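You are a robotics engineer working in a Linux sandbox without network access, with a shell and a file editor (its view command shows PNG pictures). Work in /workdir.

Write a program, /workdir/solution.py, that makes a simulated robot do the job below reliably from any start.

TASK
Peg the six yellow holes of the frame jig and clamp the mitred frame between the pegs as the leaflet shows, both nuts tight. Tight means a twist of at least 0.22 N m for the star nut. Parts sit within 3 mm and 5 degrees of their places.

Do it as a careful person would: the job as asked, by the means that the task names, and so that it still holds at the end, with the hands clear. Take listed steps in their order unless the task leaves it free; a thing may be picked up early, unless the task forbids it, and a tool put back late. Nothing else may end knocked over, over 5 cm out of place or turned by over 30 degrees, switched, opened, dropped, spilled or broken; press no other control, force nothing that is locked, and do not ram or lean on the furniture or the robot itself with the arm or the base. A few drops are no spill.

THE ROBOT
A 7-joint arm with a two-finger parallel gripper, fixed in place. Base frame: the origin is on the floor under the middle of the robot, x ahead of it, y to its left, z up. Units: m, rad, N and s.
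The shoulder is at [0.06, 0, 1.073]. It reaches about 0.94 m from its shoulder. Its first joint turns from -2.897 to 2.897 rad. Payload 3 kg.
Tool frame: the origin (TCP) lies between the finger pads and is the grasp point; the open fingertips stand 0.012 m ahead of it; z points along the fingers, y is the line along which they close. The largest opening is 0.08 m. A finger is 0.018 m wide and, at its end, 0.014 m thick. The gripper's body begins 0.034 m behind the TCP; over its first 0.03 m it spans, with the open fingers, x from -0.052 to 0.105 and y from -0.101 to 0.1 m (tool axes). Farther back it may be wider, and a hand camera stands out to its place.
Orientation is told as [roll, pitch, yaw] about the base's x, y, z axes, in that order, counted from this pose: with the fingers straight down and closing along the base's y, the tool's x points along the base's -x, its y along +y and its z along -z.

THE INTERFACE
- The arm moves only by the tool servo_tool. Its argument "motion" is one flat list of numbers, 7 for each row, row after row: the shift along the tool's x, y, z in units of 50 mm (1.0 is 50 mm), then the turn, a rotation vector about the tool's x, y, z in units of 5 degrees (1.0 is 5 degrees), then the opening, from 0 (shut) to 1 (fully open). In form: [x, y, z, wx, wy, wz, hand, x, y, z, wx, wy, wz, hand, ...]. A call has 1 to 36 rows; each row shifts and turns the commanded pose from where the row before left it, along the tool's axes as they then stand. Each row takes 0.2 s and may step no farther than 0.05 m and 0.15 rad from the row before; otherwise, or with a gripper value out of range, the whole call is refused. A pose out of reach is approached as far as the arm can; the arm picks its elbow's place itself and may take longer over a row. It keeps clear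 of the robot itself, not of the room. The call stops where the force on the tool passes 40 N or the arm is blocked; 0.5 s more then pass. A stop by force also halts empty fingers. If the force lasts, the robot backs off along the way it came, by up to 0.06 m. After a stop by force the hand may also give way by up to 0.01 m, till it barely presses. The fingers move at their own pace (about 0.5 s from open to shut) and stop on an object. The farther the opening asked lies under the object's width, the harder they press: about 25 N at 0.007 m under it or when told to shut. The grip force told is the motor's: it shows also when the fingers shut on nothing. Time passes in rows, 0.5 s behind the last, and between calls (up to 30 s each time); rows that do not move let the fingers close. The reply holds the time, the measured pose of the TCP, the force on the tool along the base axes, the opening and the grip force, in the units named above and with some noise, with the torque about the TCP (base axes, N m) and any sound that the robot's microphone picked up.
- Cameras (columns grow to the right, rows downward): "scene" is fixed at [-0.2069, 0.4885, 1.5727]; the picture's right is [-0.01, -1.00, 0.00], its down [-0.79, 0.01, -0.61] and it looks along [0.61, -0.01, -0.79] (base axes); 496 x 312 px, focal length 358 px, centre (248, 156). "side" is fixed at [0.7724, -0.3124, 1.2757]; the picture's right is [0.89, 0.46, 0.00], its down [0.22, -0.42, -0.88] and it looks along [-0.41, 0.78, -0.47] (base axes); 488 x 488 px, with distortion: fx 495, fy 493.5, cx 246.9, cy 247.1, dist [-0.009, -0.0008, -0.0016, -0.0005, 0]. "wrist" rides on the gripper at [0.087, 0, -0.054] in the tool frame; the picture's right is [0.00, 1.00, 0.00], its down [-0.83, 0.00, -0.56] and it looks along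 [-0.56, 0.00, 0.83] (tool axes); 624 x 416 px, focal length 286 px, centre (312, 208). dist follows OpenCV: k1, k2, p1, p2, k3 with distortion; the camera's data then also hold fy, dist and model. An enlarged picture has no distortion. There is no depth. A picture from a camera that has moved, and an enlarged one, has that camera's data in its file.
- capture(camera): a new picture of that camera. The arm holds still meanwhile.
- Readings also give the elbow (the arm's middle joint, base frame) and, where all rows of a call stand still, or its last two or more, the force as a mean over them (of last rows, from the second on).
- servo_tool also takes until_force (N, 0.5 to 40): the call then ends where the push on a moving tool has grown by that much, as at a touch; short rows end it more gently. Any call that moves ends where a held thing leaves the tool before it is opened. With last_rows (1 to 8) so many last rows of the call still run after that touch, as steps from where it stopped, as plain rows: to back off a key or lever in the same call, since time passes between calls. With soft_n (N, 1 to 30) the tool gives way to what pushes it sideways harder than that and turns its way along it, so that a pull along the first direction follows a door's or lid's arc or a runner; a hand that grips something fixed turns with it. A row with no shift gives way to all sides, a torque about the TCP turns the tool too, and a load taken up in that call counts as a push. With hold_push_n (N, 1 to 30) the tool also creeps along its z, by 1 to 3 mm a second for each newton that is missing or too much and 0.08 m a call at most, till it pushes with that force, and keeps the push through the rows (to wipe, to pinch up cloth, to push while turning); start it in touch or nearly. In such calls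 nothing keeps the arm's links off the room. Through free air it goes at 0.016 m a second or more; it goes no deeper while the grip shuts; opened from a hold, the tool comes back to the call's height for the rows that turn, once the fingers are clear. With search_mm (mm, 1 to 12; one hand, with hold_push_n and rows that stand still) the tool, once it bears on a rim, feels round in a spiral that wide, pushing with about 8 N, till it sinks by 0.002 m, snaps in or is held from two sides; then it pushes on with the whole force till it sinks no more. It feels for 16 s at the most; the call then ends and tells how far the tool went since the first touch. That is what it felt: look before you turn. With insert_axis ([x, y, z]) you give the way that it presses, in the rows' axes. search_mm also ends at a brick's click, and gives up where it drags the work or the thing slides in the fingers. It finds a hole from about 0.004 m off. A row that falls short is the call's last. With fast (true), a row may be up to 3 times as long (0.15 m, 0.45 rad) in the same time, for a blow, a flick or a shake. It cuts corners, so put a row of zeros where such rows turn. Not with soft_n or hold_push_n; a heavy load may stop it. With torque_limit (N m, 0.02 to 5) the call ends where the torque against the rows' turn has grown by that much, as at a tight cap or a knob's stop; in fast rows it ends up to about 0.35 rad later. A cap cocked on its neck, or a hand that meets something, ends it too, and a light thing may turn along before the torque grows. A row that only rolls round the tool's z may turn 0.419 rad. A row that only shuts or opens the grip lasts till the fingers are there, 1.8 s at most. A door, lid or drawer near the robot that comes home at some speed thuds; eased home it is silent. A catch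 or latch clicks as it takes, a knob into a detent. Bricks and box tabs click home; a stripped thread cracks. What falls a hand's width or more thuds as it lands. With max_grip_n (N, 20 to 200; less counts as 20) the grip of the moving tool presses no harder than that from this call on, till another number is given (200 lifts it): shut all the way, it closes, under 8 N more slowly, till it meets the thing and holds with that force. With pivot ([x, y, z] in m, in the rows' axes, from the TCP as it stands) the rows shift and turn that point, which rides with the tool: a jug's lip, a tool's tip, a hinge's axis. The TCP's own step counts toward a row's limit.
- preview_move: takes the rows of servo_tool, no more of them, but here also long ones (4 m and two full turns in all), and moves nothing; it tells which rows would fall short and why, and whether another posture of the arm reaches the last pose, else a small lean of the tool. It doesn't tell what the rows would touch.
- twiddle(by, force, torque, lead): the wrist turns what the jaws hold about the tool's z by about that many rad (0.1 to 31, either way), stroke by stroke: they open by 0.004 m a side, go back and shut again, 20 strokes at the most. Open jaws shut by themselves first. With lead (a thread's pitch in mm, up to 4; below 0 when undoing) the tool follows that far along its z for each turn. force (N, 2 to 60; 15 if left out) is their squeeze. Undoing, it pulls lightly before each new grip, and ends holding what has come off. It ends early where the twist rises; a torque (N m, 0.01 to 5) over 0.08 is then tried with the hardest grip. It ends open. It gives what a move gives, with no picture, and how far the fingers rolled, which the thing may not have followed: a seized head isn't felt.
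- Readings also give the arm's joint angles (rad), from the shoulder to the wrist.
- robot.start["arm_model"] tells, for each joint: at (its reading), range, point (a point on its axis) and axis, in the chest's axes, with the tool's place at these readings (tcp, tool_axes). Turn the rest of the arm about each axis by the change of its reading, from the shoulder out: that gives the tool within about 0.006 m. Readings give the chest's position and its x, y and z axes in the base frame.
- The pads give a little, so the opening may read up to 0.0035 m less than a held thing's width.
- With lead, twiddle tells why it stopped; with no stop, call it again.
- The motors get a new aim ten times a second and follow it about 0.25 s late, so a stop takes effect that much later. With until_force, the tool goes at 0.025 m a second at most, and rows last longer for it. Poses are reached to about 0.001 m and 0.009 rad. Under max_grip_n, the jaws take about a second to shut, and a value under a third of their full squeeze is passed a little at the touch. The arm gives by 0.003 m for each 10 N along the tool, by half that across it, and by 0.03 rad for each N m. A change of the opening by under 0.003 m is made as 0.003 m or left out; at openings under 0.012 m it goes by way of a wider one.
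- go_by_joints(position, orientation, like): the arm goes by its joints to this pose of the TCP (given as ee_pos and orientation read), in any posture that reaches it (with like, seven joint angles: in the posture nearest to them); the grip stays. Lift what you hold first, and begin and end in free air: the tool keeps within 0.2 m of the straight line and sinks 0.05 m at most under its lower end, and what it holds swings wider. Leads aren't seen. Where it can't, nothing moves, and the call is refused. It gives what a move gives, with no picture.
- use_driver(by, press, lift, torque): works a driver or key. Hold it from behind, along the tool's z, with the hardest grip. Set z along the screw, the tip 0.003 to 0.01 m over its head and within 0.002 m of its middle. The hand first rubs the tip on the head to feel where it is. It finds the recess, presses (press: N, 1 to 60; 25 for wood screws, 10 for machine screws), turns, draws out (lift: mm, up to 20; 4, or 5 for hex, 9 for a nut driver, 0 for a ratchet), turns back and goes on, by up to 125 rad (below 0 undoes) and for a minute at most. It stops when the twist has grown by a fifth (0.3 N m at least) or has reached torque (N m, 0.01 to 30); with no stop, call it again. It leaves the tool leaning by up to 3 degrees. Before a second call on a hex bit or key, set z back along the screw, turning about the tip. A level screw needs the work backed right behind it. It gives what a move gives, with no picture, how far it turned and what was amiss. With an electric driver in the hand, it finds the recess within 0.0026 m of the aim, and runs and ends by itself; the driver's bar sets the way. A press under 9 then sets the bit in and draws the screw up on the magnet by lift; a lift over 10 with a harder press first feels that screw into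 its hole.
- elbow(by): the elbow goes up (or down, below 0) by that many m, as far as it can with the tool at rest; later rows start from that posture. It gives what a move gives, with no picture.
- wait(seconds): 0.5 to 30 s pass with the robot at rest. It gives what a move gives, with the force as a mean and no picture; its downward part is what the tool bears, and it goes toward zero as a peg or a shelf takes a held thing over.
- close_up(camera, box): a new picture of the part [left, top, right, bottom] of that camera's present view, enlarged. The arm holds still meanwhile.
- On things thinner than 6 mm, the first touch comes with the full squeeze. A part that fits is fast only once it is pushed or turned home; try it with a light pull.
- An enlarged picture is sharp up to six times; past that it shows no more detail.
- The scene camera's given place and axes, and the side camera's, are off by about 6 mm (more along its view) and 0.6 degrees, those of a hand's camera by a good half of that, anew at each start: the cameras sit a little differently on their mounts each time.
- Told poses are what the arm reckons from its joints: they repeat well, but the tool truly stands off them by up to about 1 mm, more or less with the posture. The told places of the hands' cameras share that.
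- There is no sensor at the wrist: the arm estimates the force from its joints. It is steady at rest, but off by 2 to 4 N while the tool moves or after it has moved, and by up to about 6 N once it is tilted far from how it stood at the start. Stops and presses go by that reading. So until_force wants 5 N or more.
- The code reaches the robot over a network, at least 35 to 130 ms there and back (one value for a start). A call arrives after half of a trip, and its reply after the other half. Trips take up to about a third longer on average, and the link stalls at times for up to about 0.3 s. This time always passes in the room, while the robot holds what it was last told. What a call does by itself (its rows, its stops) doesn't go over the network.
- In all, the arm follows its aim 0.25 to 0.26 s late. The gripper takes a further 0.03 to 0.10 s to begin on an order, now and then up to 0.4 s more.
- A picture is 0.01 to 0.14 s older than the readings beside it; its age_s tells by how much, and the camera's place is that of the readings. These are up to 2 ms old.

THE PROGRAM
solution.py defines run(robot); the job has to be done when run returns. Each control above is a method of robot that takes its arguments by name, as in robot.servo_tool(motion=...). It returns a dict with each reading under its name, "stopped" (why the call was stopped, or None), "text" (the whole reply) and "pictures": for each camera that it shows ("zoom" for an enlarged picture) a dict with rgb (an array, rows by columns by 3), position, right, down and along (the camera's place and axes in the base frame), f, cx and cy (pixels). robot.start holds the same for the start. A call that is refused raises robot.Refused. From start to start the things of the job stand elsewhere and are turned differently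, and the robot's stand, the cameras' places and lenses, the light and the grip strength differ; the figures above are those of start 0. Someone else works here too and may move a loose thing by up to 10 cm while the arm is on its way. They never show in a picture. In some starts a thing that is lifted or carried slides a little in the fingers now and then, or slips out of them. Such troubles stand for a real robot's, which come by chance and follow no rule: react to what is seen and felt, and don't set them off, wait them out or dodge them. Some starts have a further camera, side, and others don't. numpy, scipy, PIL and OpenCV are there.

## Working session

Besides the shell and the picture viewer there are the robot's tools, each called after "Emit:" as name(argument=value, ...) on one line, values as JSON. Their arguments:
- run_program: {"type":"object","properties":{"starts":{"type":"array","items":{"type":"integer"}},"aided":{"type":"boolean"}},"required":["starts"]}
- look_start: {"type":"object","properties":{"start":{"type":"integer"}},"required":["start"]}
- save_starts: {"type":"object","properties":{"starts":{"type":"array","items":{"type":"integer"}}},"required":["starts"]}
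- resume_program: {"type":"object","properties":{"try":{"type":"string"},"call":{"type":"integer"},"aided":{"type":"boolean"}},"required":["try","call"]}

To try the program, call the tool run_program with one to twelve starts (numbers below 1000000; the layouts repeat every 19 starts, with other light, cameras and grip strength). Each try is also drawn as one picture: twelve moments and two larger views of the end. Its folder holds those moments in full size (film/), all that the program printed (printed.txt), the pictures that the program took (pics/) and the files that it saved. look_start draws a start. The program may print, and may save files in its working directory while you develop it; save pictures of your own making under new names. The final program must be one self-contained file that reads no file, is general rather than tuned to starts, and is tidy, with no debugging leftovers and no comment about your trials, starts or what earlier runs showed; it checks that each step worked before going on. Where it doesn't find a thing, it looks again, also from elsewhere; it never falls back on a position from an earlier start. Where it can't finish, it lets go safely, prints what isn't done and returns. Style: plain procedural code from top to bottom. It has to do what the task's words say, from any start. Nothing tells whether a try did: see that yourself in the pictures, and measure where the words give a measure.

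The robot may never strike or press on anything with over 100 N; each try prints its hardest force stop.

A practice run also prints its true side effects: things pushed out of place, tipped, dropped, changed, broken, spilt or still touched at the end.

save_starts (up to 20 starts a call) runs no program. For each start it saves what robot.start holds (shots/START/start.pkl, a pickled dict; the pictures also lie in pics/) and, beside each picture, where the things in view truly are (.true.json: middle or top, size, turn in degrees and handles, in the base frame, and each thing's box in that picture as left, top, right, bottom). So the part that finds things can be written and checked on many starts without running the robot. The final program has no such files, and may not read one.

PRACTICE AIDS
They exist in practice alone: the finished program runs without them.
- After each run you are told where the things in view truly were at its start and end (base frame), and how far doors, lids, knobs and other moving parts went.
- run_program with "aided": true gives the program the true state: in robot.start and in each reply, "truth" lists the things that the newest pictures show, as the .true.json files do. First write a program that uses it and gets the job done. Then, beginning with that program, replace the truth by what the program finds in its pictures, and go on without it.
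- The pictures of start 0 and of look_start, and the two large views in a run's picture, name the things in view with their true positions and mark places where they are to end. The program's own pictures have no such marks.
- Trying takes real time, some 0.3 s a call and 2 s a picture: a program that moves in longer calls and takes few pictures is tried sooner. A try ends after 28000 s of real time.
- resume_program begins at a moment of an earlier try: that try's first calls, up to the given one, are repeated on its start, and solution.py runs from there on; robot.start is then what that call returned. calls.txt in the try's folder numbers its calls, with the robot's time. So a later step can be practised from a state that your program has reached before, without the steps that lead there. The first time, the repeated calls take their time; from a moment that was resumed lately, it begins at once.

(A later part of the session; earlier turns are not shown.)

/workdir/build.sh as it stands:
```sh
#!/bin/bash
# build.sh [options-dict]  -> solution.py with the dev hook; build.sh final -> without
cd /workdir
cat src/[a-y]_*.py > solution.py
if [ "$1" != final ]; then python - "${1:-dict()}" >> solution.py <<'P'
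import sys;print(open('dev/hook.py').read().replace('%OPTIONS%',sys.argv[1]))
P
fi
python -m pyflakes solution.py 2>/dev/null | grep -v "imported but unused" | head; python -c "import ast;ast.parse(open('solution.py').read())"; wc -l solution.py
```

```bash
cd /workdir; cat src/g_find.py
```

```text
# ---------------------------------------------------------------- finding the parts
# A part is a dict: its kind, its frame, and the seat that it has been put in, if any.

def cells():
    """The middles of the map's cells in the jig's frame, at the height of the plate's top."""
    x, y = np.meshgrid(*[np.arange(low, high, CELL) for low, high in zip(MAP_LOW, MAP_HIGH)])
    return np.dstack([x, y, 0 * x])


def to_map(points):
    return (apply(inverse(world["jig"]), points)[..., :2] - MAP_LOW) / CELL


def fill(image, pixels, value=1):
    cv2.fillConvexPoly(image, cv2.convexHull(np.clip(pixels * 8, -30000, 30000).round().astype(np.int32)), value, shift=3)
    return image


def grown(mask, radius):
    return cv2.dilate(mask, cv2.getStructuringElement(cv2.MORPH_ELLIPSE, (2 * round(radius) + 1,) * 2))


def tints(view):
    """Red against blue, green against both, and brightness, all as logarithms."""
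    if "tints" not in view:
        red, green, blue = np.log(cv2.GaussianBlur(view["rgb"].astype(np.float32), (0, 0), 0.9) + 4).transpose(2, 0, 1)
        view["tints"] = np.dstack([red - blue, 2 * green - red - blue, (red + green + blue) / 3])
    return view["tints"]


def learn_wood(views):
    """The bench's colour, from the band round the jig."""
    grid = cells()
    gap = (np.abs(grid[..., :2]) - PLATE_HALF).max(2)
    band = apply(world["jig"], grid[(gap > 0.02) & (gap < 0.1)] - [0, 0, PLATE_HEIGHT])
    seen = [sample(tints(view), project(view, band))[sample(covered(view, []), project(view, band), 1) == 0] for view in views]
    world["wood"] = np.median(np.concatenate(seen), 0).astype(np.float32)


def colour_map(view, colour):
    """How surely each pixel is grey, or orange, and not the wood of the bench."""
    if colour not in view:
        warmth, green, _ = (tints(view) - world["wood"]).transpose(2, 0, 1)
        view["grey"] = np.clip((-warmth / world["wood"][0] - 0.25) / 0.4, 0, 1)
        view["orange"] = np.clip(((warmth - green) / 2 - 0.17) / 0.14, 0, 1)
    return view[colour]


def rack_solids():
    return [world["rack"]] if "rack" in world else []


def known_solids(without=None):
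    parts = [solid for part in world["parts"] if part is not without and part["frame"] is not None
             for solid in solids_of(part["kind"], part["frame"])]
    return jig_solids(world["jig"]) + parts


def top_of(kind, matrix):
    corners = np.concatenate(solids_of(kind, matrix))
    return corners[corners[:, 2] > corners[:, 2].max() - 0.004]


def likeness(views, kind, matrix, solids):
    """How well the top has the part's colour and the surroundings have not, and how many views saw it."""
    scores, weights = [], []
    for view in views:
        blank = np.zeros(view["rgb"].shape[:2], np.uint8)
        scale = view["f"] / np.linalg.norm(matrix[:3, 3] - view["camera"][:3, 3])
        top, whole = fill(blank.copy(), project(view, top_of(kind, matrix))), blank.copy()
        for solid in solids_of(kind, matrix):
            fill(whole, project(view, solid))
        top = cv2.erode(top, np.ones((3, 3), np.uint8)) > 0
        inside = top & (covered(view, [s for s in solids if s[:, 2].max() > matrix[2, 3] + 0.004], 2) == 0)
        around = (grown(whole, 1 + 0.005 * scale) > grown(whole, 1 + 0.001 * scale)) & (covered(view, solids, 2) == 0)
        if inside.sum() > 15 and around.sum() > 15:
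            colour = colour_map(view, SHAPES[kind]["colour"])
            other = np.maximum(colour, colour_map(view, "grey"))
            scores.append(colour[inside].mean() - 2 * other[around].mean())
            weights.append(min(1, inside.sum() / (scale ** 2 * SHAPES[kind]["length"] * 0.014)))
    if not scores:
        return 0.0, 0.0
    return float(np.average(scores, weights=weights * np.exp(2 * np.array(scores)))), sum(weights)


def resting_frame(kind, rotation, floor=0.0):
    """A part so turned that rests this high over the bench, as a frame over the origin of the jig's plate."""
    return frame([0, 0, floor - PLATE_HEIGHT - (SHAPES[kind]["points"] @ rotation[2]).min()], rotation)


def resting_frames(kind, toppled):
    """The ways in which a part can rest: as it is laid out, and if toppled also as it can fall."""
    quarter = math.pi / 2
    falls = {"peg": [[0, 0, 0], [0, quarter, 0], [math.pi, 0, 0]], "bridge": [[quarter, 0, 0]],
             "nut": [[quarter, 0, 0], [1.01, 0, 0], [math.pi, 0, 0]]}.get(kind, [[quarter, 0, 0], [-quarter, 0, 0]])
    return [resting_frame(kind, np.eye(3), RACK_FLOOR * (kind == "peg")),
            *[resting_frame(kind, turned(turn)) for turn in falls if toppled]]


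def candidates(views, kind, rest, solids):
    """Frames at which a level map of the part's colour matches the outline of its top, the best first."""
    top = top_of(kind, rest)
    points = apply(world["jig"], cells() + [0, 0, top[:, 2].max()])
    fused = np.full(points.shape[:2], 2, np.float32)
    for view in views:
        colour = np.where(covered(view, solids, 1), 2, colour_map(view, SHAPES[kind]["colour"])).astype(np.float32)
        fused = np.minimum(fused, sample(colour, project(view, points), 2))
    fused[fused > 1.01] = 0
    if "clutter" in world:
        fused[(world["clutter"] > 0.015) | (grown(world["bench"], 8) == 0)] *= 0.4
    size = round(max(SHAPES[kind]["length"], SHAPES[kind]["height"]) / 2 / CELL) + 14
    round_top = kind in ROUND and abs(rest[2, 2]) > 0.9
    best, best_yaw = np.full(fused.shape, -1, np.float32), np.zeros(fused.shape)
    for yaw in [0] if round_top else np.radians(np.arange(0, 360, 4)):
        turn, blank = level_frame(0, 0, 0, yaw), np.zeros((2 * size + 1,) * 2, np.uint8)
        inside = fill(blank.copy(), apply(turn, top)[:, :2] / CELL + size)
        whole = fill(blank, np.concatenate(solids_of(kind, turn @ rest))[:, :2] / CELL + size)
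        around = grown(whole, 5) - grown(whole, 1)
        match = cv2.filter2D(fused, -1, (inside / inside.sum() - 1.5 * around / around.sum()).astype(np.float32),
                             borderType=cv2.BORDER_CONSTANT)
        best_yaw[match > best] = yaw
        best = np.maximum(best, match)
    peaks = np.argwhere((best == ndimage.maximum_filter(best, 11)) & (best > 0.4) & (np.abs(cells()[..., 0]) < PART_RANGE))
    return [world["jig"] @ level_frame(*(MAP_LOW + CELL * np.array(cell[::-1])), 0, best_yaw[cell]) @ rest
            for cell in sorted(map(tuple, peaks), key=lambda cell: -best[cell])]


def higher(solids, matrix):
    return [solid for solid in solids if solid[:, 2].max() > matrix[2, 3]]


def fit_resting(views, kind, matrix, solids, reaches):
    """Fit a part that rests on something level: it can only slide and turn."""
    spin = 1e-6 if kind == "peg" and abs(matrix[2, 2]) > 0.9 else 0.3
    return fit_part(views, kind, matrix, frame(matrix[:3, 3]), [0.005, 0.005, 0.0002, 1e-6, 1e-6, spin], reaches,
                    higher(solids, matrix))


def views_of(views, matrix):
    """The views that show this place."""
    return [view for view in views if sample(covered(view, []), project(view, matrix[None, :3, 3]), 1)[0] == 0]


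def overlap(one, other):
    outlines = [cv2.convexHull(np.concatenate(solids_of(part["kind"], part["frame"]))[:, :2].astype(np.float32) * 1000)
                for part in (one, other)]
    return cv2.intersectConvexConvex(*outlines)[0] > 0.2 * min(map(cv2.contourArea, outlines))


def missing(kind):
    return SHAPES[kind]["count"] - sum(part["kind"] == kind for part in world["parts"])


def twins(kind, rest):
    """The turns on the bench that the outline of a part's top does not tell apart."""
    if kind in ROUND and abs(rest[2, 2]) > 0.9:
        return (0, 0.35, 0.7) if kind == "nut" else (0,)
    return (0,) if kind == "bridge" else (0, math.pi)


def judge(views, kind, guess, solids, reaches=(4, 2)):
    """Fit a resting part from a guess. Gives how well the views bear it out, from 0 to 1, and its frame."""
    matrix, support, _ = fit_resting(views, kind, guess, solids, reaches)
    score, seen = likeness(views, kind, matrix, solids)
    if score < 0.3 or seen < 0.5:
        return 0.0, matrix
    ends = support if kind in ROUND else fit_part(views, kind, matrix, matrix, [1e-6] * 6, (2,), higher(solids, matrix), 0)[1]
    return float(2 * score + support + ends) / 4, matrix


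def sightings(views, kind, rest, solids, taken):
    """Parts of a kind that seem to rest so, each with its merit. Places where the taken ones lie are passed over."""
    found = []
    for guess in candidates(views, kind, rest, solids):
        sure = [part for merit, part in found if merit > SURE]
        if len(sure) >= missing(kind) or len(found) >= missing(kind) + 8:
            break
        near = views_of(views, guess)
        if near and not any(overlap(dict(kind=kind, frame=guess), part) for part in taken + sure):
            merit, matrix = max((judge(near, kind, frame(guess[:3, 3], turned([0, 0, turn]) @ guess[:3, :3]), solids)
                                 for turn in twins(kind, rest)), key=lambda fit: fit[0])
            found.append((merit, dict(kind=kind, frame=matrix, seat=None)))
    return found


def find_parts(views, least, toppled):
    """Add to the known parts the missing ones that these views bear out at least so well."""
    for kinds in (["peg"], ["bridge"], ["long tube", "short tube"], ["nut"]):
        solids, found = known_solids(), []
        for kind in filter(missing, kinds):
            taken = [part for merit, part in found if merit > SURE]
            for rest in resting_frames(kind, toppled):
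                found += sightings(views, kind, rest, solids, taken)
        for merit, part in sorted(found, key=lambda entry: -entry[0]):
            if merit > least and missing(part["kind"]) and not any(overlap(part, other) for other in world["parts"]):
                world["parts"].append(part)
```

```bash
cd /workdir; cat src/h_plan.py
```

```text
# ---------------------------------------------------------------- room for the hand
# Heights on the map count from the top of the jig's plate.

def learn_rack():
    """The pegs' rack, as a bar under the row of pegs."""
    row = np.array([part["frame"][:3, 3] for part in world["parts"] if part["kind"] == "peg"])
    if len(row) >= 2:
        along = np.linalg.svd(row[:, :2] - row[:, :2].mean(0))[2][0]
        bar = level_frame(*row[:, :2].mean(0), world["jig"][2, 3] - PLATE_HEIGHT, math.atan2(along[1], along[0]))
        ends = apply(inverse(bar), row)[:, 0]
        world["rack"] = apply(bar, box_corners((ends.min() - 0.024, ends.max() + 0.024), (-0.02, 0.02), (0, RACK_HEIGHT)))


def learn_clutter(views):
    """How high other things can stand at most: up to where some view sees the bare bench behind them."""
    grid, solids, states = cells(), known_solids() + rack_solids(), []
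    for view in views:
        warmth, _, brightness = (tints(view) - world["wood"]).transpose(2, 0, 1)
        dark_wood = cv2.morphologyEx(((warmth > 0.1) & (brightness < -0.5)).astype(np.uint8), cv2.MORPH_OPEN, np.ones((11, 11)))
        odd = (colour_map(view, "grey") > 0.5) | (dark_wood > 0)
        states.append(np.where(covered(view, solids, 4), 2, odd * (1 - 0.1 * (brightness > 0.3))).astype(np.float32))

    def state_at(height):
        points = apply(world["jig"], grid + [0, 0, height - PLATE_HEIGHT])
        return np.min([sample(state, project(view, points), 2) for view, state in zip(views, states)], 0)

    ground, kernel = state_at(0), np.ones((3, 3), np.uint8)
    wood = cv2.morphologyEx((ground < 0.3).astype(np.uint8), cv2.MORPH_OPEN, kernel, iterations=5)
    world["bench"] = fill(np.zeros_like(wood), np.argwhere(wood)[:, ::-1].astype(float))
    standing = (ground > 0.5) & (ground < 1.01) & ((world["bench"] > 0) | (grid[..., 1] > 0))
    standing = cv2.morphologyEx(standing.astype(np.uint8), cv2.MORPH_OPEN, kernel) > 0
    blobs, count = ndimage.label(standing)
    clutter = np.zeros(ground.shape, np.float32)
    for height in np.arange(0.01, 0.27, 0.01):
        clutter[standing] = height
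        standing &= state_at(height) > 0.5
    world["leaflets"] = np.zeros_like(clutter)
    for blob in (blobs == label for label in range(1, count + 1)):
        if blob.sum() * CELL ** 2 > 0.006 and (ground[blob] < 0.95).mean() > 0.4:
            behind = np.maximum.accumulate(blob, axis=0)
            world["leaflets"] = np.maximum(world["leaflets"], np.minimum(behind.cumsum(0) * CELL * LEAFLET_SLOPE, 0.27))
            clutter[behind] = 0
    world["clutter"] = clutter


def height_maps(without=None):
    """Fine maps of what stands about.

    They hold the heights of known things with a narrow and a wide margin, those of the clutter's foot and top,
    and how far the bare ground reaches round each cell.
    """
    size = tuple(np.round((MAP_HIGH - MAP_LOW) / FINE_CELL).astype(int))
    known, clutter = [cv2.warpAffine(world[name].astype(np.float32), np.eye(2, 3) * CELL / FINE_CELL, size) - PLATE_HEIGHT
                      for name in ("leaflets", "clutter")]
    solids = np.full_like(known, -PLATE_HEIGHT)
    for solid in sorted([*known_solids(without), *rack_solids()], key=lambda solid: solid[:, 2].max()):
        fill(solids, to_map(solid) * CELL / FINE_CELL, solid[:, 2].max() - world["jig"][2, 3])
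    known, clutter = np.maximum(known, solids), grown(clutter, 2)
    bare = (cv2.resize(world["bench"], size, interpolation=cv2.INTER_NEAREST) > 0) & (np.maximum(known, clutter) < 0.002 - PLATE_HEIGHT)
    return dict(narrow=grown(known, 1), wide=grown(known, 6), foot=np.minimum(clutter, 0.02 - PLATE_HEIGHT), top=clutter,
                ground=cv2.distanceTransform(bare.astype(np.uint8), cv2.DIST_L2, 5) * FINE_CELL)


def map_cells(points):
    limit = np.round((MAP_HIGH - MAP_LOW) / FINE_CELL) - 1
    return tuple(np.clip(to_map(points) * CELL / FINE_CELL, 0, limit).round().astype(int).T[::-1])


def room_round(points, maps):
    return maps["ground"][map_cells(points)].min()


def gaps(points, maps):
    """How high the lowest of these points is over each of the maps."""
    under, heights = map_cells(points), points[:, 2] - world["jig"][2, 3]
    return {name: (heights - maps[name][under]).min() for name in ("narrow", "wide", "foot", "top")}


def hand_body():
    shell = box_surface((-0.021, 0.021), (-0.102, 0.102), (-0.105, -0.034), 0.006)
    shell[:, 0] *= np.interp(shell[:, 2], [-0.075, -0.034], [1.55, 1])
    wrist = [circle(0.055, z, 24) for z in np.arange(-0.26, -0.1, 0.015)]
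    return np.concatenate([shell, *wrist, box_surface((0.07, 0.105), (-0.02, 0.02), (-0.07, -0.036), 0.007),
                           box_surface((-0.052, 0.07), (-0.02, 0.02), (-0.09, -0.06), 0.008)])


HAND_BODY = hand_body()
FINGER = box_surface((-0.009, 0.009), (0, 0.014), (-0.034, 0.012), 0.0045)
FINGER[:, :2] *= np.c_[np.interp(FINGER[:, 2], [-0.022, -0.005], [1.17, 1]), np.interp(FINGER[:, 2], [-0.022, -0.005], [1.85, 1])]


def hand_points(opening):
    finger = FINGER + [0, opening / 2, 0]
    return np.concatenate([HAND_BODY, finger, finger * [1, -1, 1]])


def crowding(points, maps):
    """A cost for points of the hand or of its load being here; infinite where they would hit a known thing."""
    gap = gaps(points, maps)
    if gap["narrow"] < 0.0015:
        return math.inf
    return 0.7 * (gap["wide"] < 0) + 3 * (gap["foot"] < 0) + 0.4 * (gap["top"] < 0) + 25 * max(0, -gap["top"])


def pose_cost(tool, opening, maps):
    pose = tool_pose(tool)
    if not (reachable(pose) and reachable(raised(pose, HOVER))):
        return math.inf
    knocks = sum(np.linalg.norm((pose - other)[:2]) < 0.012 and np.linalg.norm((pose - other)[3:]) < 0.25 for other in world["knocks"])
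    strain = 0.3 * (spare_reach(pose) < 0.02) + 0.2 * (spare_roll(pose) < 0.4)
    return crowding(apply(tool, hand_points(opening)), maps) + strain + 2 * knocks


# ---------------------------------------------------------------- choosing grips
# A grip is the tool's frame in the frame of the part.

def seat_frames(kind):
    """The places of this kind of part in the jig's frame."""
    if kind == "peg":
        return [level_frame(x, y, 0.008, 0) for x, y in YELLOW_HOLES]
    if kind == "long tube":
        return [level_frame(0, -0.052, 0.01, 0), level_frame(0, 0.052, 0.01, math.pi)]
    if kind == "short tube":
        return [level_frame(0.077, 0, 0.01, math.pi / 2), level_frame(-0.077, 0, 0.01, -math.pi / 2)]
    return [level_frame(x, y, 0.028 if kind == "bridge" else 0.047, math.pi / 2) for x, y in STUDS]


def spins(kind):
    """The turns about its upright axis that leave a part looking the same."""
    count = {"peg": 24, "nut": 6, "bridge": 2}.get(kind, 1)
    return [level_frame(0, 0, 0, 2 * math.pi * k / count) for k in range(count)]


def free_seats(kind):
    taken = [part["seat"] for part in world["parts"] if part["kind"] == kind]
    return [seat for seat in range(SHAPES[kind]["count"]) if seat not in taken]


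def fingertip_drop(pitch):
    return 0.012 * math.cos(pitch) + 0.009 * abs(math.sin(pitch))


def upright(part):
    return part["frame"][2, 2] > 0.8


def level_at(part):
    """The level frame in the middle of a part; its x runs along a long part, or to the top of a lying round one."""
    matrix = part["frame"]
    along = matrix[:3, 2] if part["kind"] in ROUND and abs(matrix[2, 2]) < 0.8 else matrix[:3, 0]
    return level_frame(*matrix[:3, 3], math.atan2(along[1], along[0]))


def grip_width(kind, grip):
    return np.ptp(SHAPES[kind]["points"] @ grip[:3, 1])


def grips(part):
    """All ways to hold a part, each with its cost and whether it serves to seat the part or to stand it up."""
    kind, shape = part["kind"], SHAPES[part["kind"]]
    base = np.eye(4) if upright(part) else inverse(part["frame"]) @ level_at(part)
    heights = apply(inverse(base), shape["points"])[:, 2]
    steps = max(0, shape["length"] / 2 - 0.026) // 0.004
    shifts, usual = np.arange(-steps, steps + 1) * 0.004, heights.max() - GRIP_DEPTH[kind]
    turns = spins(kind if kind in ROUND and abs(base[2, 2]) > 0.8 else "bridge")
    fallen = kind in ROUND and not upright(part)
    if fallen:
        shifts, usual = [(shape["height"] / 2 - GRIP_DEPTH[kind]) * base[2, 0]], 0
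    for shift, turn, pitch, shallow in itertools.product(shifts, turns, PITCHES, (0,) if kind in ROUND else (0, 1)):
        height = max(heights.max() + 0.002 if shallow else usual, heights.min() + fingertip_drop(pitch) + 0.003)
        grip = base @ frame([shift, 0, height]) @ turn @ tool_frame([0, 0, 0, 0, pitch, 0])
        if fallen:
            serves = pitch > 0.75 and (base @ turn)[2, 0] > -0.1
            yield grip, 2 - 2 * pitch if serves else 1 + abs(pitch), serves
        else:
            serves = upright(part) and abs(shift) <= SEATING_SHIFT[kind] and abs(pitch) <= SEATING_PITCH[kind]
            yield grip, (shift / 0.025) ** 2 + (pitch / 0.35) ** 2 + 0.1 * abs(pitch) + 0.9 * shallow, serves


def seats_at_once(part):
    """Tells whether a part can go from where it lies to its seat in one grip."""
    return upright(part) or part["kind"] == "peg" and part["frame"][2, 2] > -0.3


def widest_opening(width, tool, maps):
    """The opening with which to come down round a part of this width, and the cost of that."""
    return min((pose_cost(tool, width + play, maps) + cost, width + play) for play, cost in ((0.016, 0), (0.010, 0.3), (0.005, 0.9)))[::-1]


def best_seat(kind, grip, maps):
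    """The cost, the number and the frame (in the jig's) of the best free seat for a part that is held so."""
    options = []
    for seat in free_seats(kind)[:1 if kind == "peg" else None]:
        for spin in spins(kind)[::2 if kind == "peg" else 1]:
            place = seat_frames(kind)[seat] @ spin
            tool = world["jig"] @ place @ grip
            swing = abs(tool_pose(tool)[5] - arm["aim"][5])
            options.append((pose_cost(tool, SHAPES[kind]["width"] + RELEASE_PLAY, maps) + 0.03 * swing, seat, place))
    return min(options, key=lambda option: option[0])


def best_grip(part, maps, serving):
    """The cost, the grip and the opening of the best way to pick a part up, if need be of those that serve."""
    best = math.inf, None, None
    for grip, cost, serves in sorted(grips(part), key=lambda option: option[1]):
        if cost >= best[0]:
            break
        if serves or not serving:
            tool = part["frame"] @ grip
            opening, extra = widest_opening(grip_width(part["kind"], grip), tool, maps)
            cost += extra + 0.03 * abs(tool_pose(tool)[5] - arm["aim"][5])
            if serving and seats_at_once(part) and cost < best[0]:
                cost += best_seat(part["kind"], grip, maps)[0]
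            if cost < best[0]:
                best = cost, grip, opening
    return best


def best_roll(part, maps):
    """The cost and the tool's frames for flicking a long part over one of its edges with the fingertips."""
    level, best = level_at(part), (math.inf, None)
    body = apply(part["frame"], SHAPES[part["kind"]]["points"])
    _, half, top = apply(inverse(level), body).max(0)
    for side, yaw in itertools.product((1, -1), (1, -1)):
        across = side * level[:3, 1]
        room = room_round(np.r_[body + across * (half + top), body + across * half], maps)
        tools = [level @ tool_frame([0, side * (half - 0.0005 + way), top + fingertip_drop(0) + lift, 0, 0, yaw * math.pi / 2])
                 for way, lift in ((0, 0), (0.005, 0.001), (0.03, 0))]
        cost = max(pose_cost(tool, DRAG_OPENING, maps) for tool in tools) + 0.004 / (room + 0.001)
        if room > 0.003 and cost < best[0]:
            best = cost, tools
    return best


def needs_roll(part):
    return not upright(part) and part["kind"] not in ROUND


def best_step(part, maps):
    """The plan, led by its cost, that brings a loose part to its seat or nearer to upright."""
    return best_roll(part, maps) if needs_roll(part) else best_grip(part, maps, True)


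def resting_spots(kind, rest, maps, near):
    """Frames on the bare bench for a part, the roomy ones first and of these the nearest."""
    options = []
    for x, y in itertools.product(np.arange(-0.4, 0.41, 0.025), np.arange(-0.2, 0.21, 0.025)):
        if room_round(apply(world["jig"], [[x, y, 0]]), maps) > 0.02:
            for yaw in np.arange(8) * math.pi / 4:
                matrix = world["jig"] @ level_frame(x, y, 0, yaw) @ rest
                room = room_round(apply(matrix, SHAPES[kind]["points"]), maps)
                if room > 0.01:
                    options.append((np.linalg.norm(matrix[:2, 3] - near[:2]) - 12 * min(room, 0.035), matrix))
    return [matrix for _, matrix in sorted(options, key=lambda option: option[0])]


def drag_way(part, tool, maps, arrived):
    """The shifts, step by step, by which the tool can slide a part to where it has arrived, or None."""
    body = apply(part["frame"], SHAPES[part["kind"]]["points"])
    axes = turned([0, 0, heading(part["frame"])])[:, :2] * 0.01
    queue, done = [(0, [(0, 0)], room_round(body, maps))], {(0, 0)}
    while queue:
        cost, way, room = heapq.heappop(queue)
        if len(way) > 2 and room > 0.008 and all(arrived(frame(axes @ cell) @ part["frame"]) for cell in way[-2:]):
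            return [axes @ cell for cell in way]
        for step in itertools.product((-1, 0, 1), repeat=2):
            cell = way[-1][0] + step[0], way[-1][1] + step[1]
            if cell not in done and math.hypot(*cell) < 35:
                done.add(cell)
                new_room = room_round(body + axes @ cell, maps)
                if new_room >= min(room, 0.005):
                    extra = pose_cost(frame(axes @ cell) @ tool, DRAG_OPENING, maps) + 0.02 / (new_room + 0.002)
                    if extra < math.inf:
                        heapq.heappush(queue, (cost + math.hypot(*step) * (1 + extra), way + [cell], new_room))
    return None


def best_drag(part, maps):
    """The tool's frames for sliding a long part by its top to where it can be gripped, or None."""
    kind = part["kind"]
    top = level_frame(*part["frame"][:2, 3], top_of(kind, part["frame"])[:, 2].max(), heading(part["frame"]))
    presses = [top @ tool_frame([0, 0, fingertip_drop(pitch), 0, pitch, yaw])
               for pitch in (0, 0.3, -0.2, 0.5) for yaw in (math.pi / 2, -math.pi / 2)]
    presses = [tool for tool in presses if pose_cost(tool, DRAG_OPENING, maps) < 3]
    plain = sorted(grips(part), key=lambda option: option[1])
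    for choice, limit in (([grip for grip, _, fit in plain if fit][:12], 0.5), ([grip for grip, _, _ in plain[::7]], 1.1)):
        for tool in presses[:3] if choice else []:
            way = drag_way(part, tool, maps, lambda matrix: any(
                pose_cost(matrix @ grip, SHAPES[kind]["width"] + 0.016, maps) < limit for grip in choice))
            if way:
                return [frame(shift) @ tool for shift in way]
    return None
```

```bash
cd /workdir; cat src/i_look.py src/j_act.py
```

```text
# ---------------------------------------------------------------- going about the bench

def forget(part):
    world["parts"] = [other for other in world["parts"] if other is not part]


def check_hold():
    part = arm["held"]
    if part and arm["opening"] < grip_width(part["kind"], part["grip"]) - 0.008:
        arm["held"] = None
        forget(part)
        raise Trouble(f"the {part['kind']} slipped out of the fingers")


def go(*goals, **options):
    """A move that must not meet anything."""
    arrived = move(*goals, **options)
    if not arrived and not arm["reply"]["stopped"] and np.linalg.norm((arm["pose"] - goals[-1])[:3]) < 0.02:
        arrived = move(goals[-1], rest=1)
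    if not arrived:
        move(rest=2)
    check_hold()
    if not arrived:
        world["knocks"].append(np.array(goals[-1]))
        raise Trouble("the arm did not get through")


def way_cost(way, points, maps):
    cost = 0
    for start, goal in zip(way, way[1:]):
        count = math.ceil(max(np.linalg.norm((goal - start)[:3]) / 0.015, np.linalg.norm((goal - start)[3:]) / 0.12))
        for pose in np.linspace(start, goal, count + 1)[:-1]:
            gap = gaps(apply(tool_frame(pose), points), maps)
            cost += 60 * max(0, 0.014 - gap["wide"]) + 6 * max(0, 0.005 - gap["top"]) + (spare_reach(pose) < 0.004)
    return cost


def travel(goal, hand=None):
    """Go to a pose over what stands on the bench: as low as is safe, and drawn back from the leaflet if need be."""
    start, maps, part = arm["aim"], height_maps(), arm["held"]
    points = hand_points(max(arm["opening"], hand or 0))
    if part:
        points = np.r_[points, apply(inverse(part["grip"]), SHAPES[part["kind"]]["points"] - [0, 0, 0.006])]
    best = math.inf, None
    for height, pull in itertools.product((0, 0.06, 0.075, 0.09, 0.105, 0.13, 0.17, 0.23), (0, 0.06, 0.14)):
        ends = [at_height(pose, max(pose[2], world["jig"][2, 3] + height)) for pose in (start, goal)]
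        back = np.r_[-pull * world["jig"][:3, 1], 0, 0, 0]
        way = [ends[0], ends[0] + back, ends[1] + back, ends[1]] if pull else ends
        cost = 2 * (height + pull)
        if cost < best[0]:
            best = min(best, (cost + way_cost(way, points, maps), way), key=lambda option: option[0])
    way = [*best[1], goal]
    corners = [pose for before, pose in zip([start, *way], way) if np.abs(pose - before).max() > 1e-4] or [goal]
    go(*np.repeat(corners, 2, axis=0), hand=hand)


# ---------------------------------------------------------------- looking about

def first_sight():
    """A rough frame of the jig: from the first pictures, or else from views round the robot."""
    views = [view_of(picture, camera == "wrist") for camera, picture in arm["robot"].start["pictures"].items()]
    start = arm["aim"].copy()
    for swing in (0, 0.45, 0.9, 0.2, -0.45, -0.9, None):
        jig, rings = max(map(jig_from_rings, views), key=lambda sight: sight[1])
        if rings >= 4:
            return jig
        if swing is not None:
            bearing = azimuth(start) + swing
            place = arm["shoulder"][:2] + 0.45 * np.array([math.cos(bearing), math.sin(bearing)])
            go(np.r_[place, start[2], 0, 0, bearing], rest=1)
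            views = [capture(), capture("scene")]
    raise Trouble("the jig is nowhere to be seen")


def survey_views(jig, aside, carry):
    """Pictures of the jig and of the bench round it; aside turns each view by that angle."""
    views = []
    for x, y, distance, turn, pitch in SURVEY:
        pose = viewpoint(apply(jig, [x, y, -0.03]), distance, heading(jig) + math.pi / 2 + turn + aside,
                         np.arange(pitch, -0.4, -0.1))
        if pose is not None:
            carry(pose, hand=FULL_OPENING)
            views.append(capture())
    return views


def survey():
    """Find the jig, the true seat of the hand camera, the parts, and what else stands about."""
    def straight(pose, hand):
        go(pose, hand=hand, rest=1)

    jig = first_sight()
    views = survey_views(jig, 0, straight)
    jig, arm["mount"] = calibrate(views, jig)
    for view in views:
        view["camera"] = view["told"] @ arm["mount"]
    world.update(jig=jig, parts=[])
    learn_wood(views)
    find_parts(views, 0.8, False)
    for aside, least in ((0.3, 0.77), (-0.3, 0.68)):
        if any(map(missing, SHAPES)):
            views = survey_views(jig, aside, straight)
            review(views, least, False)
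    learn_rack()
    learn_clutter(views)


def confirm(part, views):
    """Bring the frame of a resting part up to date. Tells whether the views show it there."""
    merit, matrix = judge(views, part["kind"], part["frame"], known_solids(part), (8, 4, 2))
    if merit > 0.6:
        part["frame"] = matrix
    return merit > 0.6


def review(views, least=0.65, toppled=True):
    """Forget the loose parts that are not where they were, and find the missing ones."""
    for part in world["parts"]:
        near = views_of(views, part["frame"]) if part["seat"] is None else []
        if near and likeness(near, part["kind"], part["frame"], known_solids(part))[1] > 0.6 and not confirm(part, near):
            forget(part)
    find_parts(views, least, toppled)


def views_round(point, distance, count):
    """Pictures of a place from up to this many sides."""
    maps, options, views = height_maps(), [], []
    for turn in (0, 0.9, -0.9, 1.6, -1.6):
        pose = viewpoint(point, distance, azimuth(point) + turn, np.arange(0.35, -0.4, -0.1))
        if pose is not None:
            options.append((crowding(apply(tool_frame(raised(pose, -0.02)), hand_points(FULL_OPENING)), maps) + 0.1 * abs(turn), pose))
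    for cost, pose in sorted(options, key=lambda option: option[0])[:count]:
        if cost < 2:
            travel(pose, FULL_OPENING)
            views.append(capture())
    return views


def look_again(point):
    """Look over the bench near a point, and over all of it if a part is then missing."""
    review(views_round(np.r_[point[:2], world["jig"][2, 3] - 0.03], 0.3, 3))
    for aside in (0, -0.3):
        if any(map(missing, SHAPES)):
            review(survey_views(world["jig"], aside, travel))


def look_at_hold(part):
    """See how the part sits in the fingers. Gives the jig's frame as the same picture shows it."""
    view, kind = capture(), part["kind"]

    def fit(start, spread):
        about = view["tool"] @ nudge(start)
        return fit_part([view], kind, about @ inverse(part["grip"]), about, spread, (7, 4, 2),
                        lengthwise=0.005 if "tube" in kind else 1)[:2]

    expected = view["tool"] @ inverse(part["grip"])
    matrix, support = fit(np.zeros(6), [0.0015, 0.0004, 0.0007, 0.003, 0.01, 0.003])
    if support < 0.8:
        support += 0.08
        for x, z, pitch in itertools.product((0, -0.006, 0.006, -0.012, 0.012), (0, 0.006), (0, -0.12, 0.12, -0.25, 0.25)):
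            slid, borne_out = fit([x, 0, z, 0, pitch, 0], [0.003, 0.0004, 0.003, 0.003, 0.05, 0.003])
            if borne_out - 4 * displacement(kind, slid, expected) > support:
                matrix, support = slid, borne_out - 4 * displacement(kind, slid, expected)
    part["grip"] = inverse(matrix) @ view["tool"]
    return jig_in(view, solids_of(kind, matrix))


def jig_in(view, solids):
    """The jig's frame as one picture shows it; it differs a little with the arm's posture."""
    spread = [0.001] * 3 + [0.002] * 3
    jig, support, samples = fit_shape([view], world["jig"], jig_edges, spread, (5, 3, 2), known_solids()[2:] + solids)
    return jig if support * samples > 25 else world["jig"]


def displacement(kind, one, other):
    """How far the farthest point of a part lies from itself in two frames."""
    points = SHAPES[kind]["points"]
    return np.linalg.norm(apply(one, points) - apply(other, points), axis=1).max()


# ---------------------------------------------------------------- handling a part

def feel_down(*goals):
    """Move slowly through the poses, the last bit slower still, and stop at a touch. Tells whether there was none."""
    before, last = [arm["aim"], *goals][-2:]
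    way = np.linalg.norm((last - before)[:3])
    creep = [last + (before - last) * left / way for left in (0.006, 0.004, 0.002) if left < way]
    arrived = move(*goals[:-1], *creep, last, step=0.005, until_force=TOUCH, pressing=True)
    check_hold()
    return arrived


def rise():
    go(raised(arm["aim"], HOVER), step=0.025)


def approach(part, offset, opening):
    """Come over a loose part and look at it closely. Gives the pose of the tool at this offset from it."""
    travel(raised(tool_pose(part["frame"] @ offset), HOVER), opening)
    if not confirm(part, [capture()]):
        forget(part)
        raise Trouble(f"the {part['kind']} is not where it was")
    pose = tool_pose(part["frame"] @ offset, arm["aim"][5])
    go(raised(pose, HOVER - 0.01))
    return pose


def pick(part, grip, opening):
    kind = part["kind"]
    pose = approach(part, grip, opening)
    if not feel_down(pose):
        world["knocks"].append(pose)
        rise()
        raise Trouble(f"the fingers came down on something at the {kind}")
    set_fingers(0)
    if abs(arm["opening"] - grip_width(kind, grip)) > 0.004:
        world["knocks"].append(pose)
        forget(part)
        set_fingers(opening)
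        rise()
        raise Trouble(f"the fingers did not close on the {kind}")
    off = inverse(part["frame"] @ grip) @ tool_frame(arm["pose"])
    part.update(grip=grip @ nudge([off[0, 3], 0, off[2, 3], 0, off[0, 2], 0]), home=part["frame"], frame=None, seat=None)
    arm["held"] = part
    rise()


def let_go(part, matrix):
    set_fingers(grip_width(part["kind"], part["grip"]) + RELEASE_PLAY)
    part["frame"], arm["held"] = matrix, None
    rise()


def carrying_pose(part, matrix, step=(0, 0, 0, 0, 0, 0)):
    """The pose that brings the held part to a frame, or to this step from it."""
    return tool_pose(matrix @ nudge(step) @ part["grip"], arm["aim"][5])


def put_down(part, matrix):
    travel(raised(tool_pose(matrix @ part["grip"]), HOVER))
    look_at_hold(part)
    pose = carrying_pose(part, matrix)
    go(raised(pose, HOVER - 0.01))
    if not feel_down(raised(pose, -0.001)) and arm["pose"][2] > pose[2] + 0.004:
        rise()
        raise Trouble(f"something is in the way where the {part['kind']} was to be put down")
    let_go(part, matrix)


def spot_for(part, grip, rotation, maps, near):
    """A place on the bench where a part that is held and turned so can be put down and then be handled well, or None."""
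    kind, best = part["kind"], (6, None)
    spots = (matrix for matrix in resting_spots(kind, resting_frame(kind, rotation), maps, near)
             if pose_cost(matrix @ grip, grip_width(kind, grip) + RELEASE_PLAY, maps) < 1.2)
    for matrix in itertools.islice(spots, 40):
        best = min(best, (best_step(dict(kind=kind, frame=matrix), maps)[0], matrix), key=lambda option: option[0])
        if best[0] < 1.3:
            break
    return best[1]


def lie_of(part):
    """How a part is to be turned to rest on the bench as it rests now."""
    return np.eye(3) if upright(part) else (inverse(level_at(part)) @ part["frame"])[:3, :3]


def stroke(part, tools, **manner):
    """Press the fingertips on a part and move them through these frames, to slide it or to roll it."""
    pose = approach(part, inverse(part["frame"]) @ tools[0], DRAG_OPENING)
    forget(part)
    if feel_down(raised(pose, 0.003)):
        move(rest=8, hold_push_n=PRESS, pressing=True)
        if arm["pose"][2] > pose[2] - 0.004:
            move(*[arm["aim"] + np.r_[(tool - tools[0])[:3, 3], 0, 0, 0] for tool in tools[1:]], pressing=True, **manner)
    arm["aim"] = arm["pose"].copy()
    rise()
    look_again(arm["pose"])


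def stand_up(part, grip, opening):
    """Turn a fallen round part towards upright, as far as the hand can swing over the bench. Tells whether there was room."""
    tilt = math.acos(np.clip(part["frame"][2, 2], -1, 1))
    pitch = max(LOWEST_PITCH, tool_pose(part["frame"] @ grip)[4] - tilt)
    rotation = (tool_frame([0, 0, 0, 0, pitch, 0]) @ inverse(grip))[:3, :3]
    spot = spot_for(part, grip, rotation, height_maps(part), part["frame"][:3, 3])
    if spot is not None:
        pick(part, grip, opening)
        put_down(part, spot)
        forget(part)
        look_again(spot[:3, 3])
    return spot is not None


def bring_out(part):
    """Move a part that cannot be handled well to where it can. Tells whether there was a way."""
    maps = height_maps(part)
    cost, grip, opening = best_grip(part, maps, False)
    tools = best_drag(part, maps) if cost > 3 and part["kind"] not in ROUND else None
    if tools:
        stroke(part, tools, step=0.005, hold_push_n=PRESS)
        return True
    spot = None if grip is None else spot_for(part, grip, lie_of(part), maps, part["frame"][:3, 3])
    if spot is not None:
        pick(part, grip, opening)
        put_down(part, spot)
    return spot is not None


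# ---------------------------------------------------------------- seating a part

def lower_long_tube(part, target):
    """Come down a little inside the two pegs, then push the tube against them."""
    go(carrying_pose(part, target, [0, 0.001, 0.04, 0, 0, 0]))
    feel_down(carrying_pose(part, target, [0, 0.001, 0, 0, 0, 0]))
    beside = at_height(carrying_pose(part, target, [0, -0.0012, 0, 0, 0, 0]), arm["aim"][2] + 0.0005)
    move(beside, step=0.0008, until_force=TOUCH, pressing=True)


def lower_short_tube(part, target):
    """Dip one end in beside its mitre, push it against that mitre, and let the other end follow."""
    side = math.copysign(1, part["grip"][0, 3])
    if not reachable(carrying_pose(part, target, [0, 0, 0.02, 0, 0.09 * side, 0])):
        side = -side
    poses = [carrying_pose(part, target, [along * side, -0.0008, height, 0, tilt * side, 0]) for along, height, tilt in
             ((-0.0012, 0.043, 0.09), (-0.0012, 0.02, 0.09), (0.0024, 0.02, 0.09), (0.002, 0.012, 0.05), (0.0003, -0.0005, 0))]
    go(poses[0])
    if feel_down(poses[1]):
        move(poses[2], step=0.001, rest=1, pressing=True)
        feel_down(*poses[3:])


def lower_onto(part, target):
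    """Bring a peg down into its hole, or a bridge or a nut over its stud, feeling for it if need be."""
    pose = carrying_pose(part, target)
    depth = pose[2] + THREAD_RUN * (part["kind"] == "nut")
    go(raised(pose, HOVER - 0.015))
    feel_down(at_height(pose, depth - 0.001))
    if arm["pose"][2] > depth + 0.003:
        down = tool_frame(arm["pose"])[:3, :3].T @ [0, 0, -1]
        note(arm["robot"].servo_tool(motion=[0] * 21, hold_push_n=TOUCH, search_mm=4, insert_axis=down.tolist()))
        arm["aim"] = arm["pose"].copy()
        check_hold()
        feel_down(np.r_[arm["pose"][:2], depth - 0.001, pose[3:]])
    return arm["pose"][2] < depth + 0.003


def tighten(part, target):
    """Run a nut down its stud till it is tight."""
    bottom = carrying_pose(part, target)[2]
    part["frame"], arm["held"] = target, None
    for _ in range(6):
        reply = note(arm["robot"].twiddle(by=31, lead=THREAD_PITCH_MM, torque=NUT_TWIST))
        if reply["stopped"]:
            break
    arm.update(aim=arm["pose"].copy(), hand=arm["opening"])
    part["tight"] = "torque" in (reply["stopped"] or "") and arm["pose"][2] < bottom + 0.003
    rise()
    if not part["tight"]:
        raise Trouble("a nut did not come tight")


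def seat(part):
    """Carry the held part to its seat, put it in, and look that it is there."""
    kind = part["kind"]
    maps = height_maps()
    cost, number, place = best_seat(kind, part["grip"], maps)
    for _ in range(4):
        if pose_cost(world["jig"] @ place @ part["grip"], SHAPES[kind]["width"] + RELEASE_PLAY, maps) == math.inf:
            raise Trouble(f"the {kind} sits badly in the fingers")
        travel(raised(tool_pose(world["jig"] @ place @ part["grip"]), HOVER))
        before = part["grip"]
        target = look_at_hold(part) @ place
        if displacement(kind, inverse(before), inverse(part["grip"])) > 0.004:
            continue
        if kind.endswith("tube"):
            (lower_long_tube if kind == "long tube" else lower_short_tube)(part, target)
            target = look_at_hold(part) @ place
            off = inverse(target) @ tool_frame(arm["pose"]) @ inverse(part["grip"])
            seated = np.linalg.norm(off[:2, 3]) < 0.003 and off[2, 3] < 0.007
        else:
            seated = lower_onto(part, target)
        if seated:
            break
        rise()
    else:
        raise Trouble(f"the {kind} would not go into its place")
    part["seat"] = number
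    if kind == "nut":
        tighten(part, target)
    else:
        let_go(part, target)
    check_seat(part)


def sits_right(part, views):
    """Tells whether the views show the part in its seat."""
    kind, solids = part["kind"], known_solids(part)[2:]
    matrix, support, _ = fit_resting(views, kind, part["frame"], solids, (6, 3, 2))
    off = inverse(jig_in(views[0], []) @ seat_frames(kind)[part["seat"]]) @ matrix
    straight = kind in ROUND or abs(wrap(heading(off), math.pi)) < 0.06
    return support > 0.45 and np.linalg.norm(off[:2, 3]) < 0.0027 and straight


def check_seat(part):
    if not (sits_right(part, [capture()]) or any(sits_right(part, [view]) for view in views_round(part["frame"][:3, 3], 0.2, 3))):
        forget(part)
        raise Trouble(f"the {part['kind']} is not in its place")


# ---------------------------------------------------------------- the job

def fit_next(kind):
    """Seat the handiest loose part of this kind, or set it upright, or bring an awkward one out."""
    loose = [part for part in world["parts"] if part["kind"] == kind and part["seat"] is None]
    if not loose:
        raise Trouble(f"a {kind} is missing")
    (cost, *plan), part = min(((best_step(part, height_maps(part)), part) for part in loose), key=lambda entry: entry[0][0])
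    if cost > 4 and any(map(bring_out, loose)):
        return
    if cost == math.inf:
        raise Trouble(f"there is no way to grip a {kind}")
    if needs_roll(part):
        stroke(part, *plan)
    elif seats_at_once(part):
        pick(part, *plan)
        seat(part)
    elif not stand_up(part, *plan):
        raise Trouble(f"there is no room to stand a {kind} up")


def empty_hand():
    part = arm["held"]
    if part:
        lie = lie_of(dict(part, frame=part["home"]))
        spot = None if part["kind"] == "peg" else spot_for(part, part["grip"], lie, height_maps(), arm["pose"])
        put_down(part, part["home"] if spot is None else spot)


def assemble():
    troubles, troubled = 0, False
    for kind in SHAPES:
        while free_seats(kind):
            try:
                if troubled:
                    empty_hand()
                    look_again(arm["pose"])
                    troubled = False
                fit_next(kind)
            except Trouble as trouble:
                troubles, troubled = troubles + 1, True
                if troubles > PATIENCE:
                    raise
                print(f"Trying again: {trouble}.")


def run(robot):
    meet_robot(robot)
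    try:
        survey()
        assemble()
        print("The frame is clamped in the jig and both nuts are tight.")
    except Trouble as trouble:
        print(f"Not done: {trouble}.")
    move(raised(arm["aim"], 0.1), hand=FULL_OPENING)
```

View /workdir/start0/pics/000_scene.png

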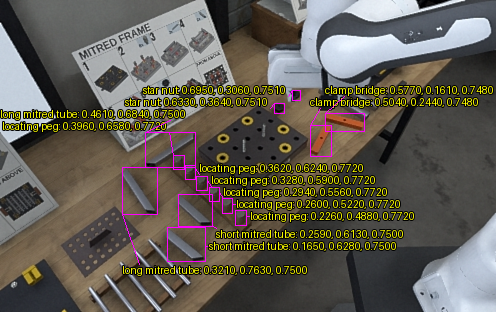

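```bash
cd /workdir; nproc; free -g | head -2; df -h /workdir | tail -1; ./build.sh "dict(patience=6)"; cat lg.sh; cat dev/lib.py; cat dev/ed.py
```

```text
2
               total        used        free      shared  buff/cache   available
Mem:               3           0           3           0           0           3
/dev/vda        252G  2.6G   79G   4% /
1650 solution.py
#!/bin/bash
# lg.sh run from to
awk -v a=$2 -v b=$3 '{n=substr($1,2)+0; if(n>=a&&n<=b)print}' runs/$1*/log.txt | sed -e "s/{'until_force': 8}/U8/; s/the force on the tool changed by as much as was asked[^']*/touch/; s/  */ /g; s/, /,/g" | cut -c1-${4:-210}
import sys,pickle,time,glob,json;sys.path.insert(0,'/workdir')
for f in sorted(glob.glob('/workdir/src/[a-y]_*.py')): exec(compile(open(f).read(),f,'exec'))
from tr import truth
np.set_printoptions(suppress=True,linewidth=200)
def load_survey(i):
    p=sorted(glob.glob(f'/workdir/runs/*_start{i}/survey.pkl'))[-1]
    d=pickle.load(open(p,'rb'));arm.clear();world.clear();arm.update(d['arm']);return d
def true_jig(i):
    T=truth(i%19);P=np.array([t['centre'] for t in T if 'peg' in t['name']]);yaw=[t['yaw'] for t in T if 'peg' in t['name']][0]
    K=level_frame(*P.mean(0)[:2],0,np.radians(yaw));return K@frame([0.195,0.02,0.78])
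def save(name,img): cv2.imwrite(name,np.ascontiguousarray(img[...,::-1]))
def tile(ims,cols):
    h=max(i.shape[0] for i in ims);w=max(i.shape[1] for i in ims);rows=-(-len(ims)//cols)
    out=np.zeros((rows*h,cols*w,3),np.uint8)
    for k,i in enumerate(ims): out[k//cols*h:k//cols*h+i.shape[0],k%cols*w:k%cols*w+i.shape[1]]=i
    return out
KIND={'locating peg':'peg','long mitred tube':'long tube','short mitred tube':'short tube','clamp bridge':'bridge','star nut':'nut'}
def true_parts(T):
    return [(KIND[t['name']],level_frame(*t['centre'],np.radians(t['yaw']+(90 if t['name'] in('clamp bridge','star nut') else 0)))) for t in T if t['name'] in KIND]
def overlay(view,items,zoom=3,crop=None,gamma=0.7):
    im=cv2.resize((255*(view['rgb']/255)**gamma).astype(np.uint8),None,fx=zoom,fy=zoom,interpolation=cv2.INTER_CUBIC)
    for kind,m in items:
        e=jig_edges() if kind=='jig' else edges_of(kind)(view,m)
        for u,v in (project(view,apply(m,e[:,:3]))+0.5)*zoom-0.5:
            if abs(u)<1e4 and abs(v)<1e4: cv2.circle(im,(int(round(u)),int(round(v))),1 if zoom>3 else 0,(0,255,0),-1)
    if crop:
        x,y,h=crop;x=int(np.clip(x,h,624-h));y=int(np.clip(y,h,416-h));im=im[(y-h)*zoom:(y+h)*zoom,(x-h)*zoom:(x+h)*zoom]
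    return im
def setup(i):
    d=load_survey(i);J,M=calibrate(d['views'],d['jig']);arm['mount']=M
    for v in d['views']: v['camera']=v['told']@M
    world.update(jig=J,parts=[],knocks=[]);learn_wood(d['views']);return d['views']
PERIOD={'peg':1e-6,'nut':math.pi/3,'bridge':math.pi}
def compare(kind,m,TP):
    t=min((x for k,x in TP if k==kind),key=lambda x:np.linalg.norm(x[:3,3]-m[:3,3]))
    return np.r_[(m[:3,3]-t[:3,3])*1000,np.degrees(wrap(heading(m)-heading(t),PERIOD.get(kind,2*math.pi)))]
def describe(g):
    if g is None: return 'NONE'
    c,G,o=g;p=Rotation.from_matrix(G[:3,:3]@FINGERS_DOWN).as_euler('xyz');return f'c{c:.1f} s{G[0,3]*1000:.0f} p{p[1]:.2f} o{o*1000:.0f}'
def map_image():
    m=height_maps();im=np.dstack([(m['narrow'][::2,::2]+0.04)*2500,(m['top'][::2,::2]+0.04)*2500,world['bench']*90.]);return np.clip(im,0,255).astype(np.uint8)[::-1]
def records(run,name='views'):
    out=[]
    with open(glob.glob(f'/workdir/runs/{run}*/{name}.pkl')[0],'rb') as f:
        while True:
            try: out.append(pickle.load(f))
            except EOFError: return out
def enter(r):
    arm.clear();world.clear();arm.update(r['arm']);world.update(knocks=[]);world.update(r['world'])
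    if 'view' in r:
        v=dict(r['view']);v['rgb']=cv2.imdecode(v['rgb'],1);return v
def v6(m): return np.r_[m[:3,3]*1000,np.degrees(Rotation.from_matrix(m[:3,:3]).as_rotvec())].round(1)
def truth_rel(r,J,word=''):
    return [(t['name'][:5],*(apply(inverse(J),t['centre'])*1000).round(1).tolist(),round(t['yaw']-math.degrees(heading(J))),t['tilt']) for t in r['truth'] or [] if word in t['name'] and t['name'] in KIND]
def held_frame(v): return v['tool']@inverse(arm['held']['grip'])
def run_survey(run):
    RR=records(run);views=[enter(r) for r in RR[:8]];enter(records(run,'states')[0]);world.pop('rack',None);world.pop('clutter',None)
    for v in views: v['camera']=v['told']@arm['mount']
    world['parts']=[];return views
def rel(m): return v6(inverse(world['jig'])@m)
def sub(p,a,b):
    p='/workdir/src/'+p;s=open(p).read();assert s.count(a)>=1,(p,a);open(p,'w').write(s.replace(a,b))
def func(p,name,new):
    """replace top-level function name in file p by new text ('' deletes)"""
    import re
    p='/workdir/src/'+p;s=open(p).read()
    m=re.search(r'^def '+name+r'\(.*?(?=\n\n\n|\n*\Z)',s,re.S|re.M);assert m,name
    s=s[:m.start()]+new.strip('\n')+s[m.end():] if new else s[:m.start()].rstrip('\n')+s[m.end():]
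    open(p,'w').write(s)
```

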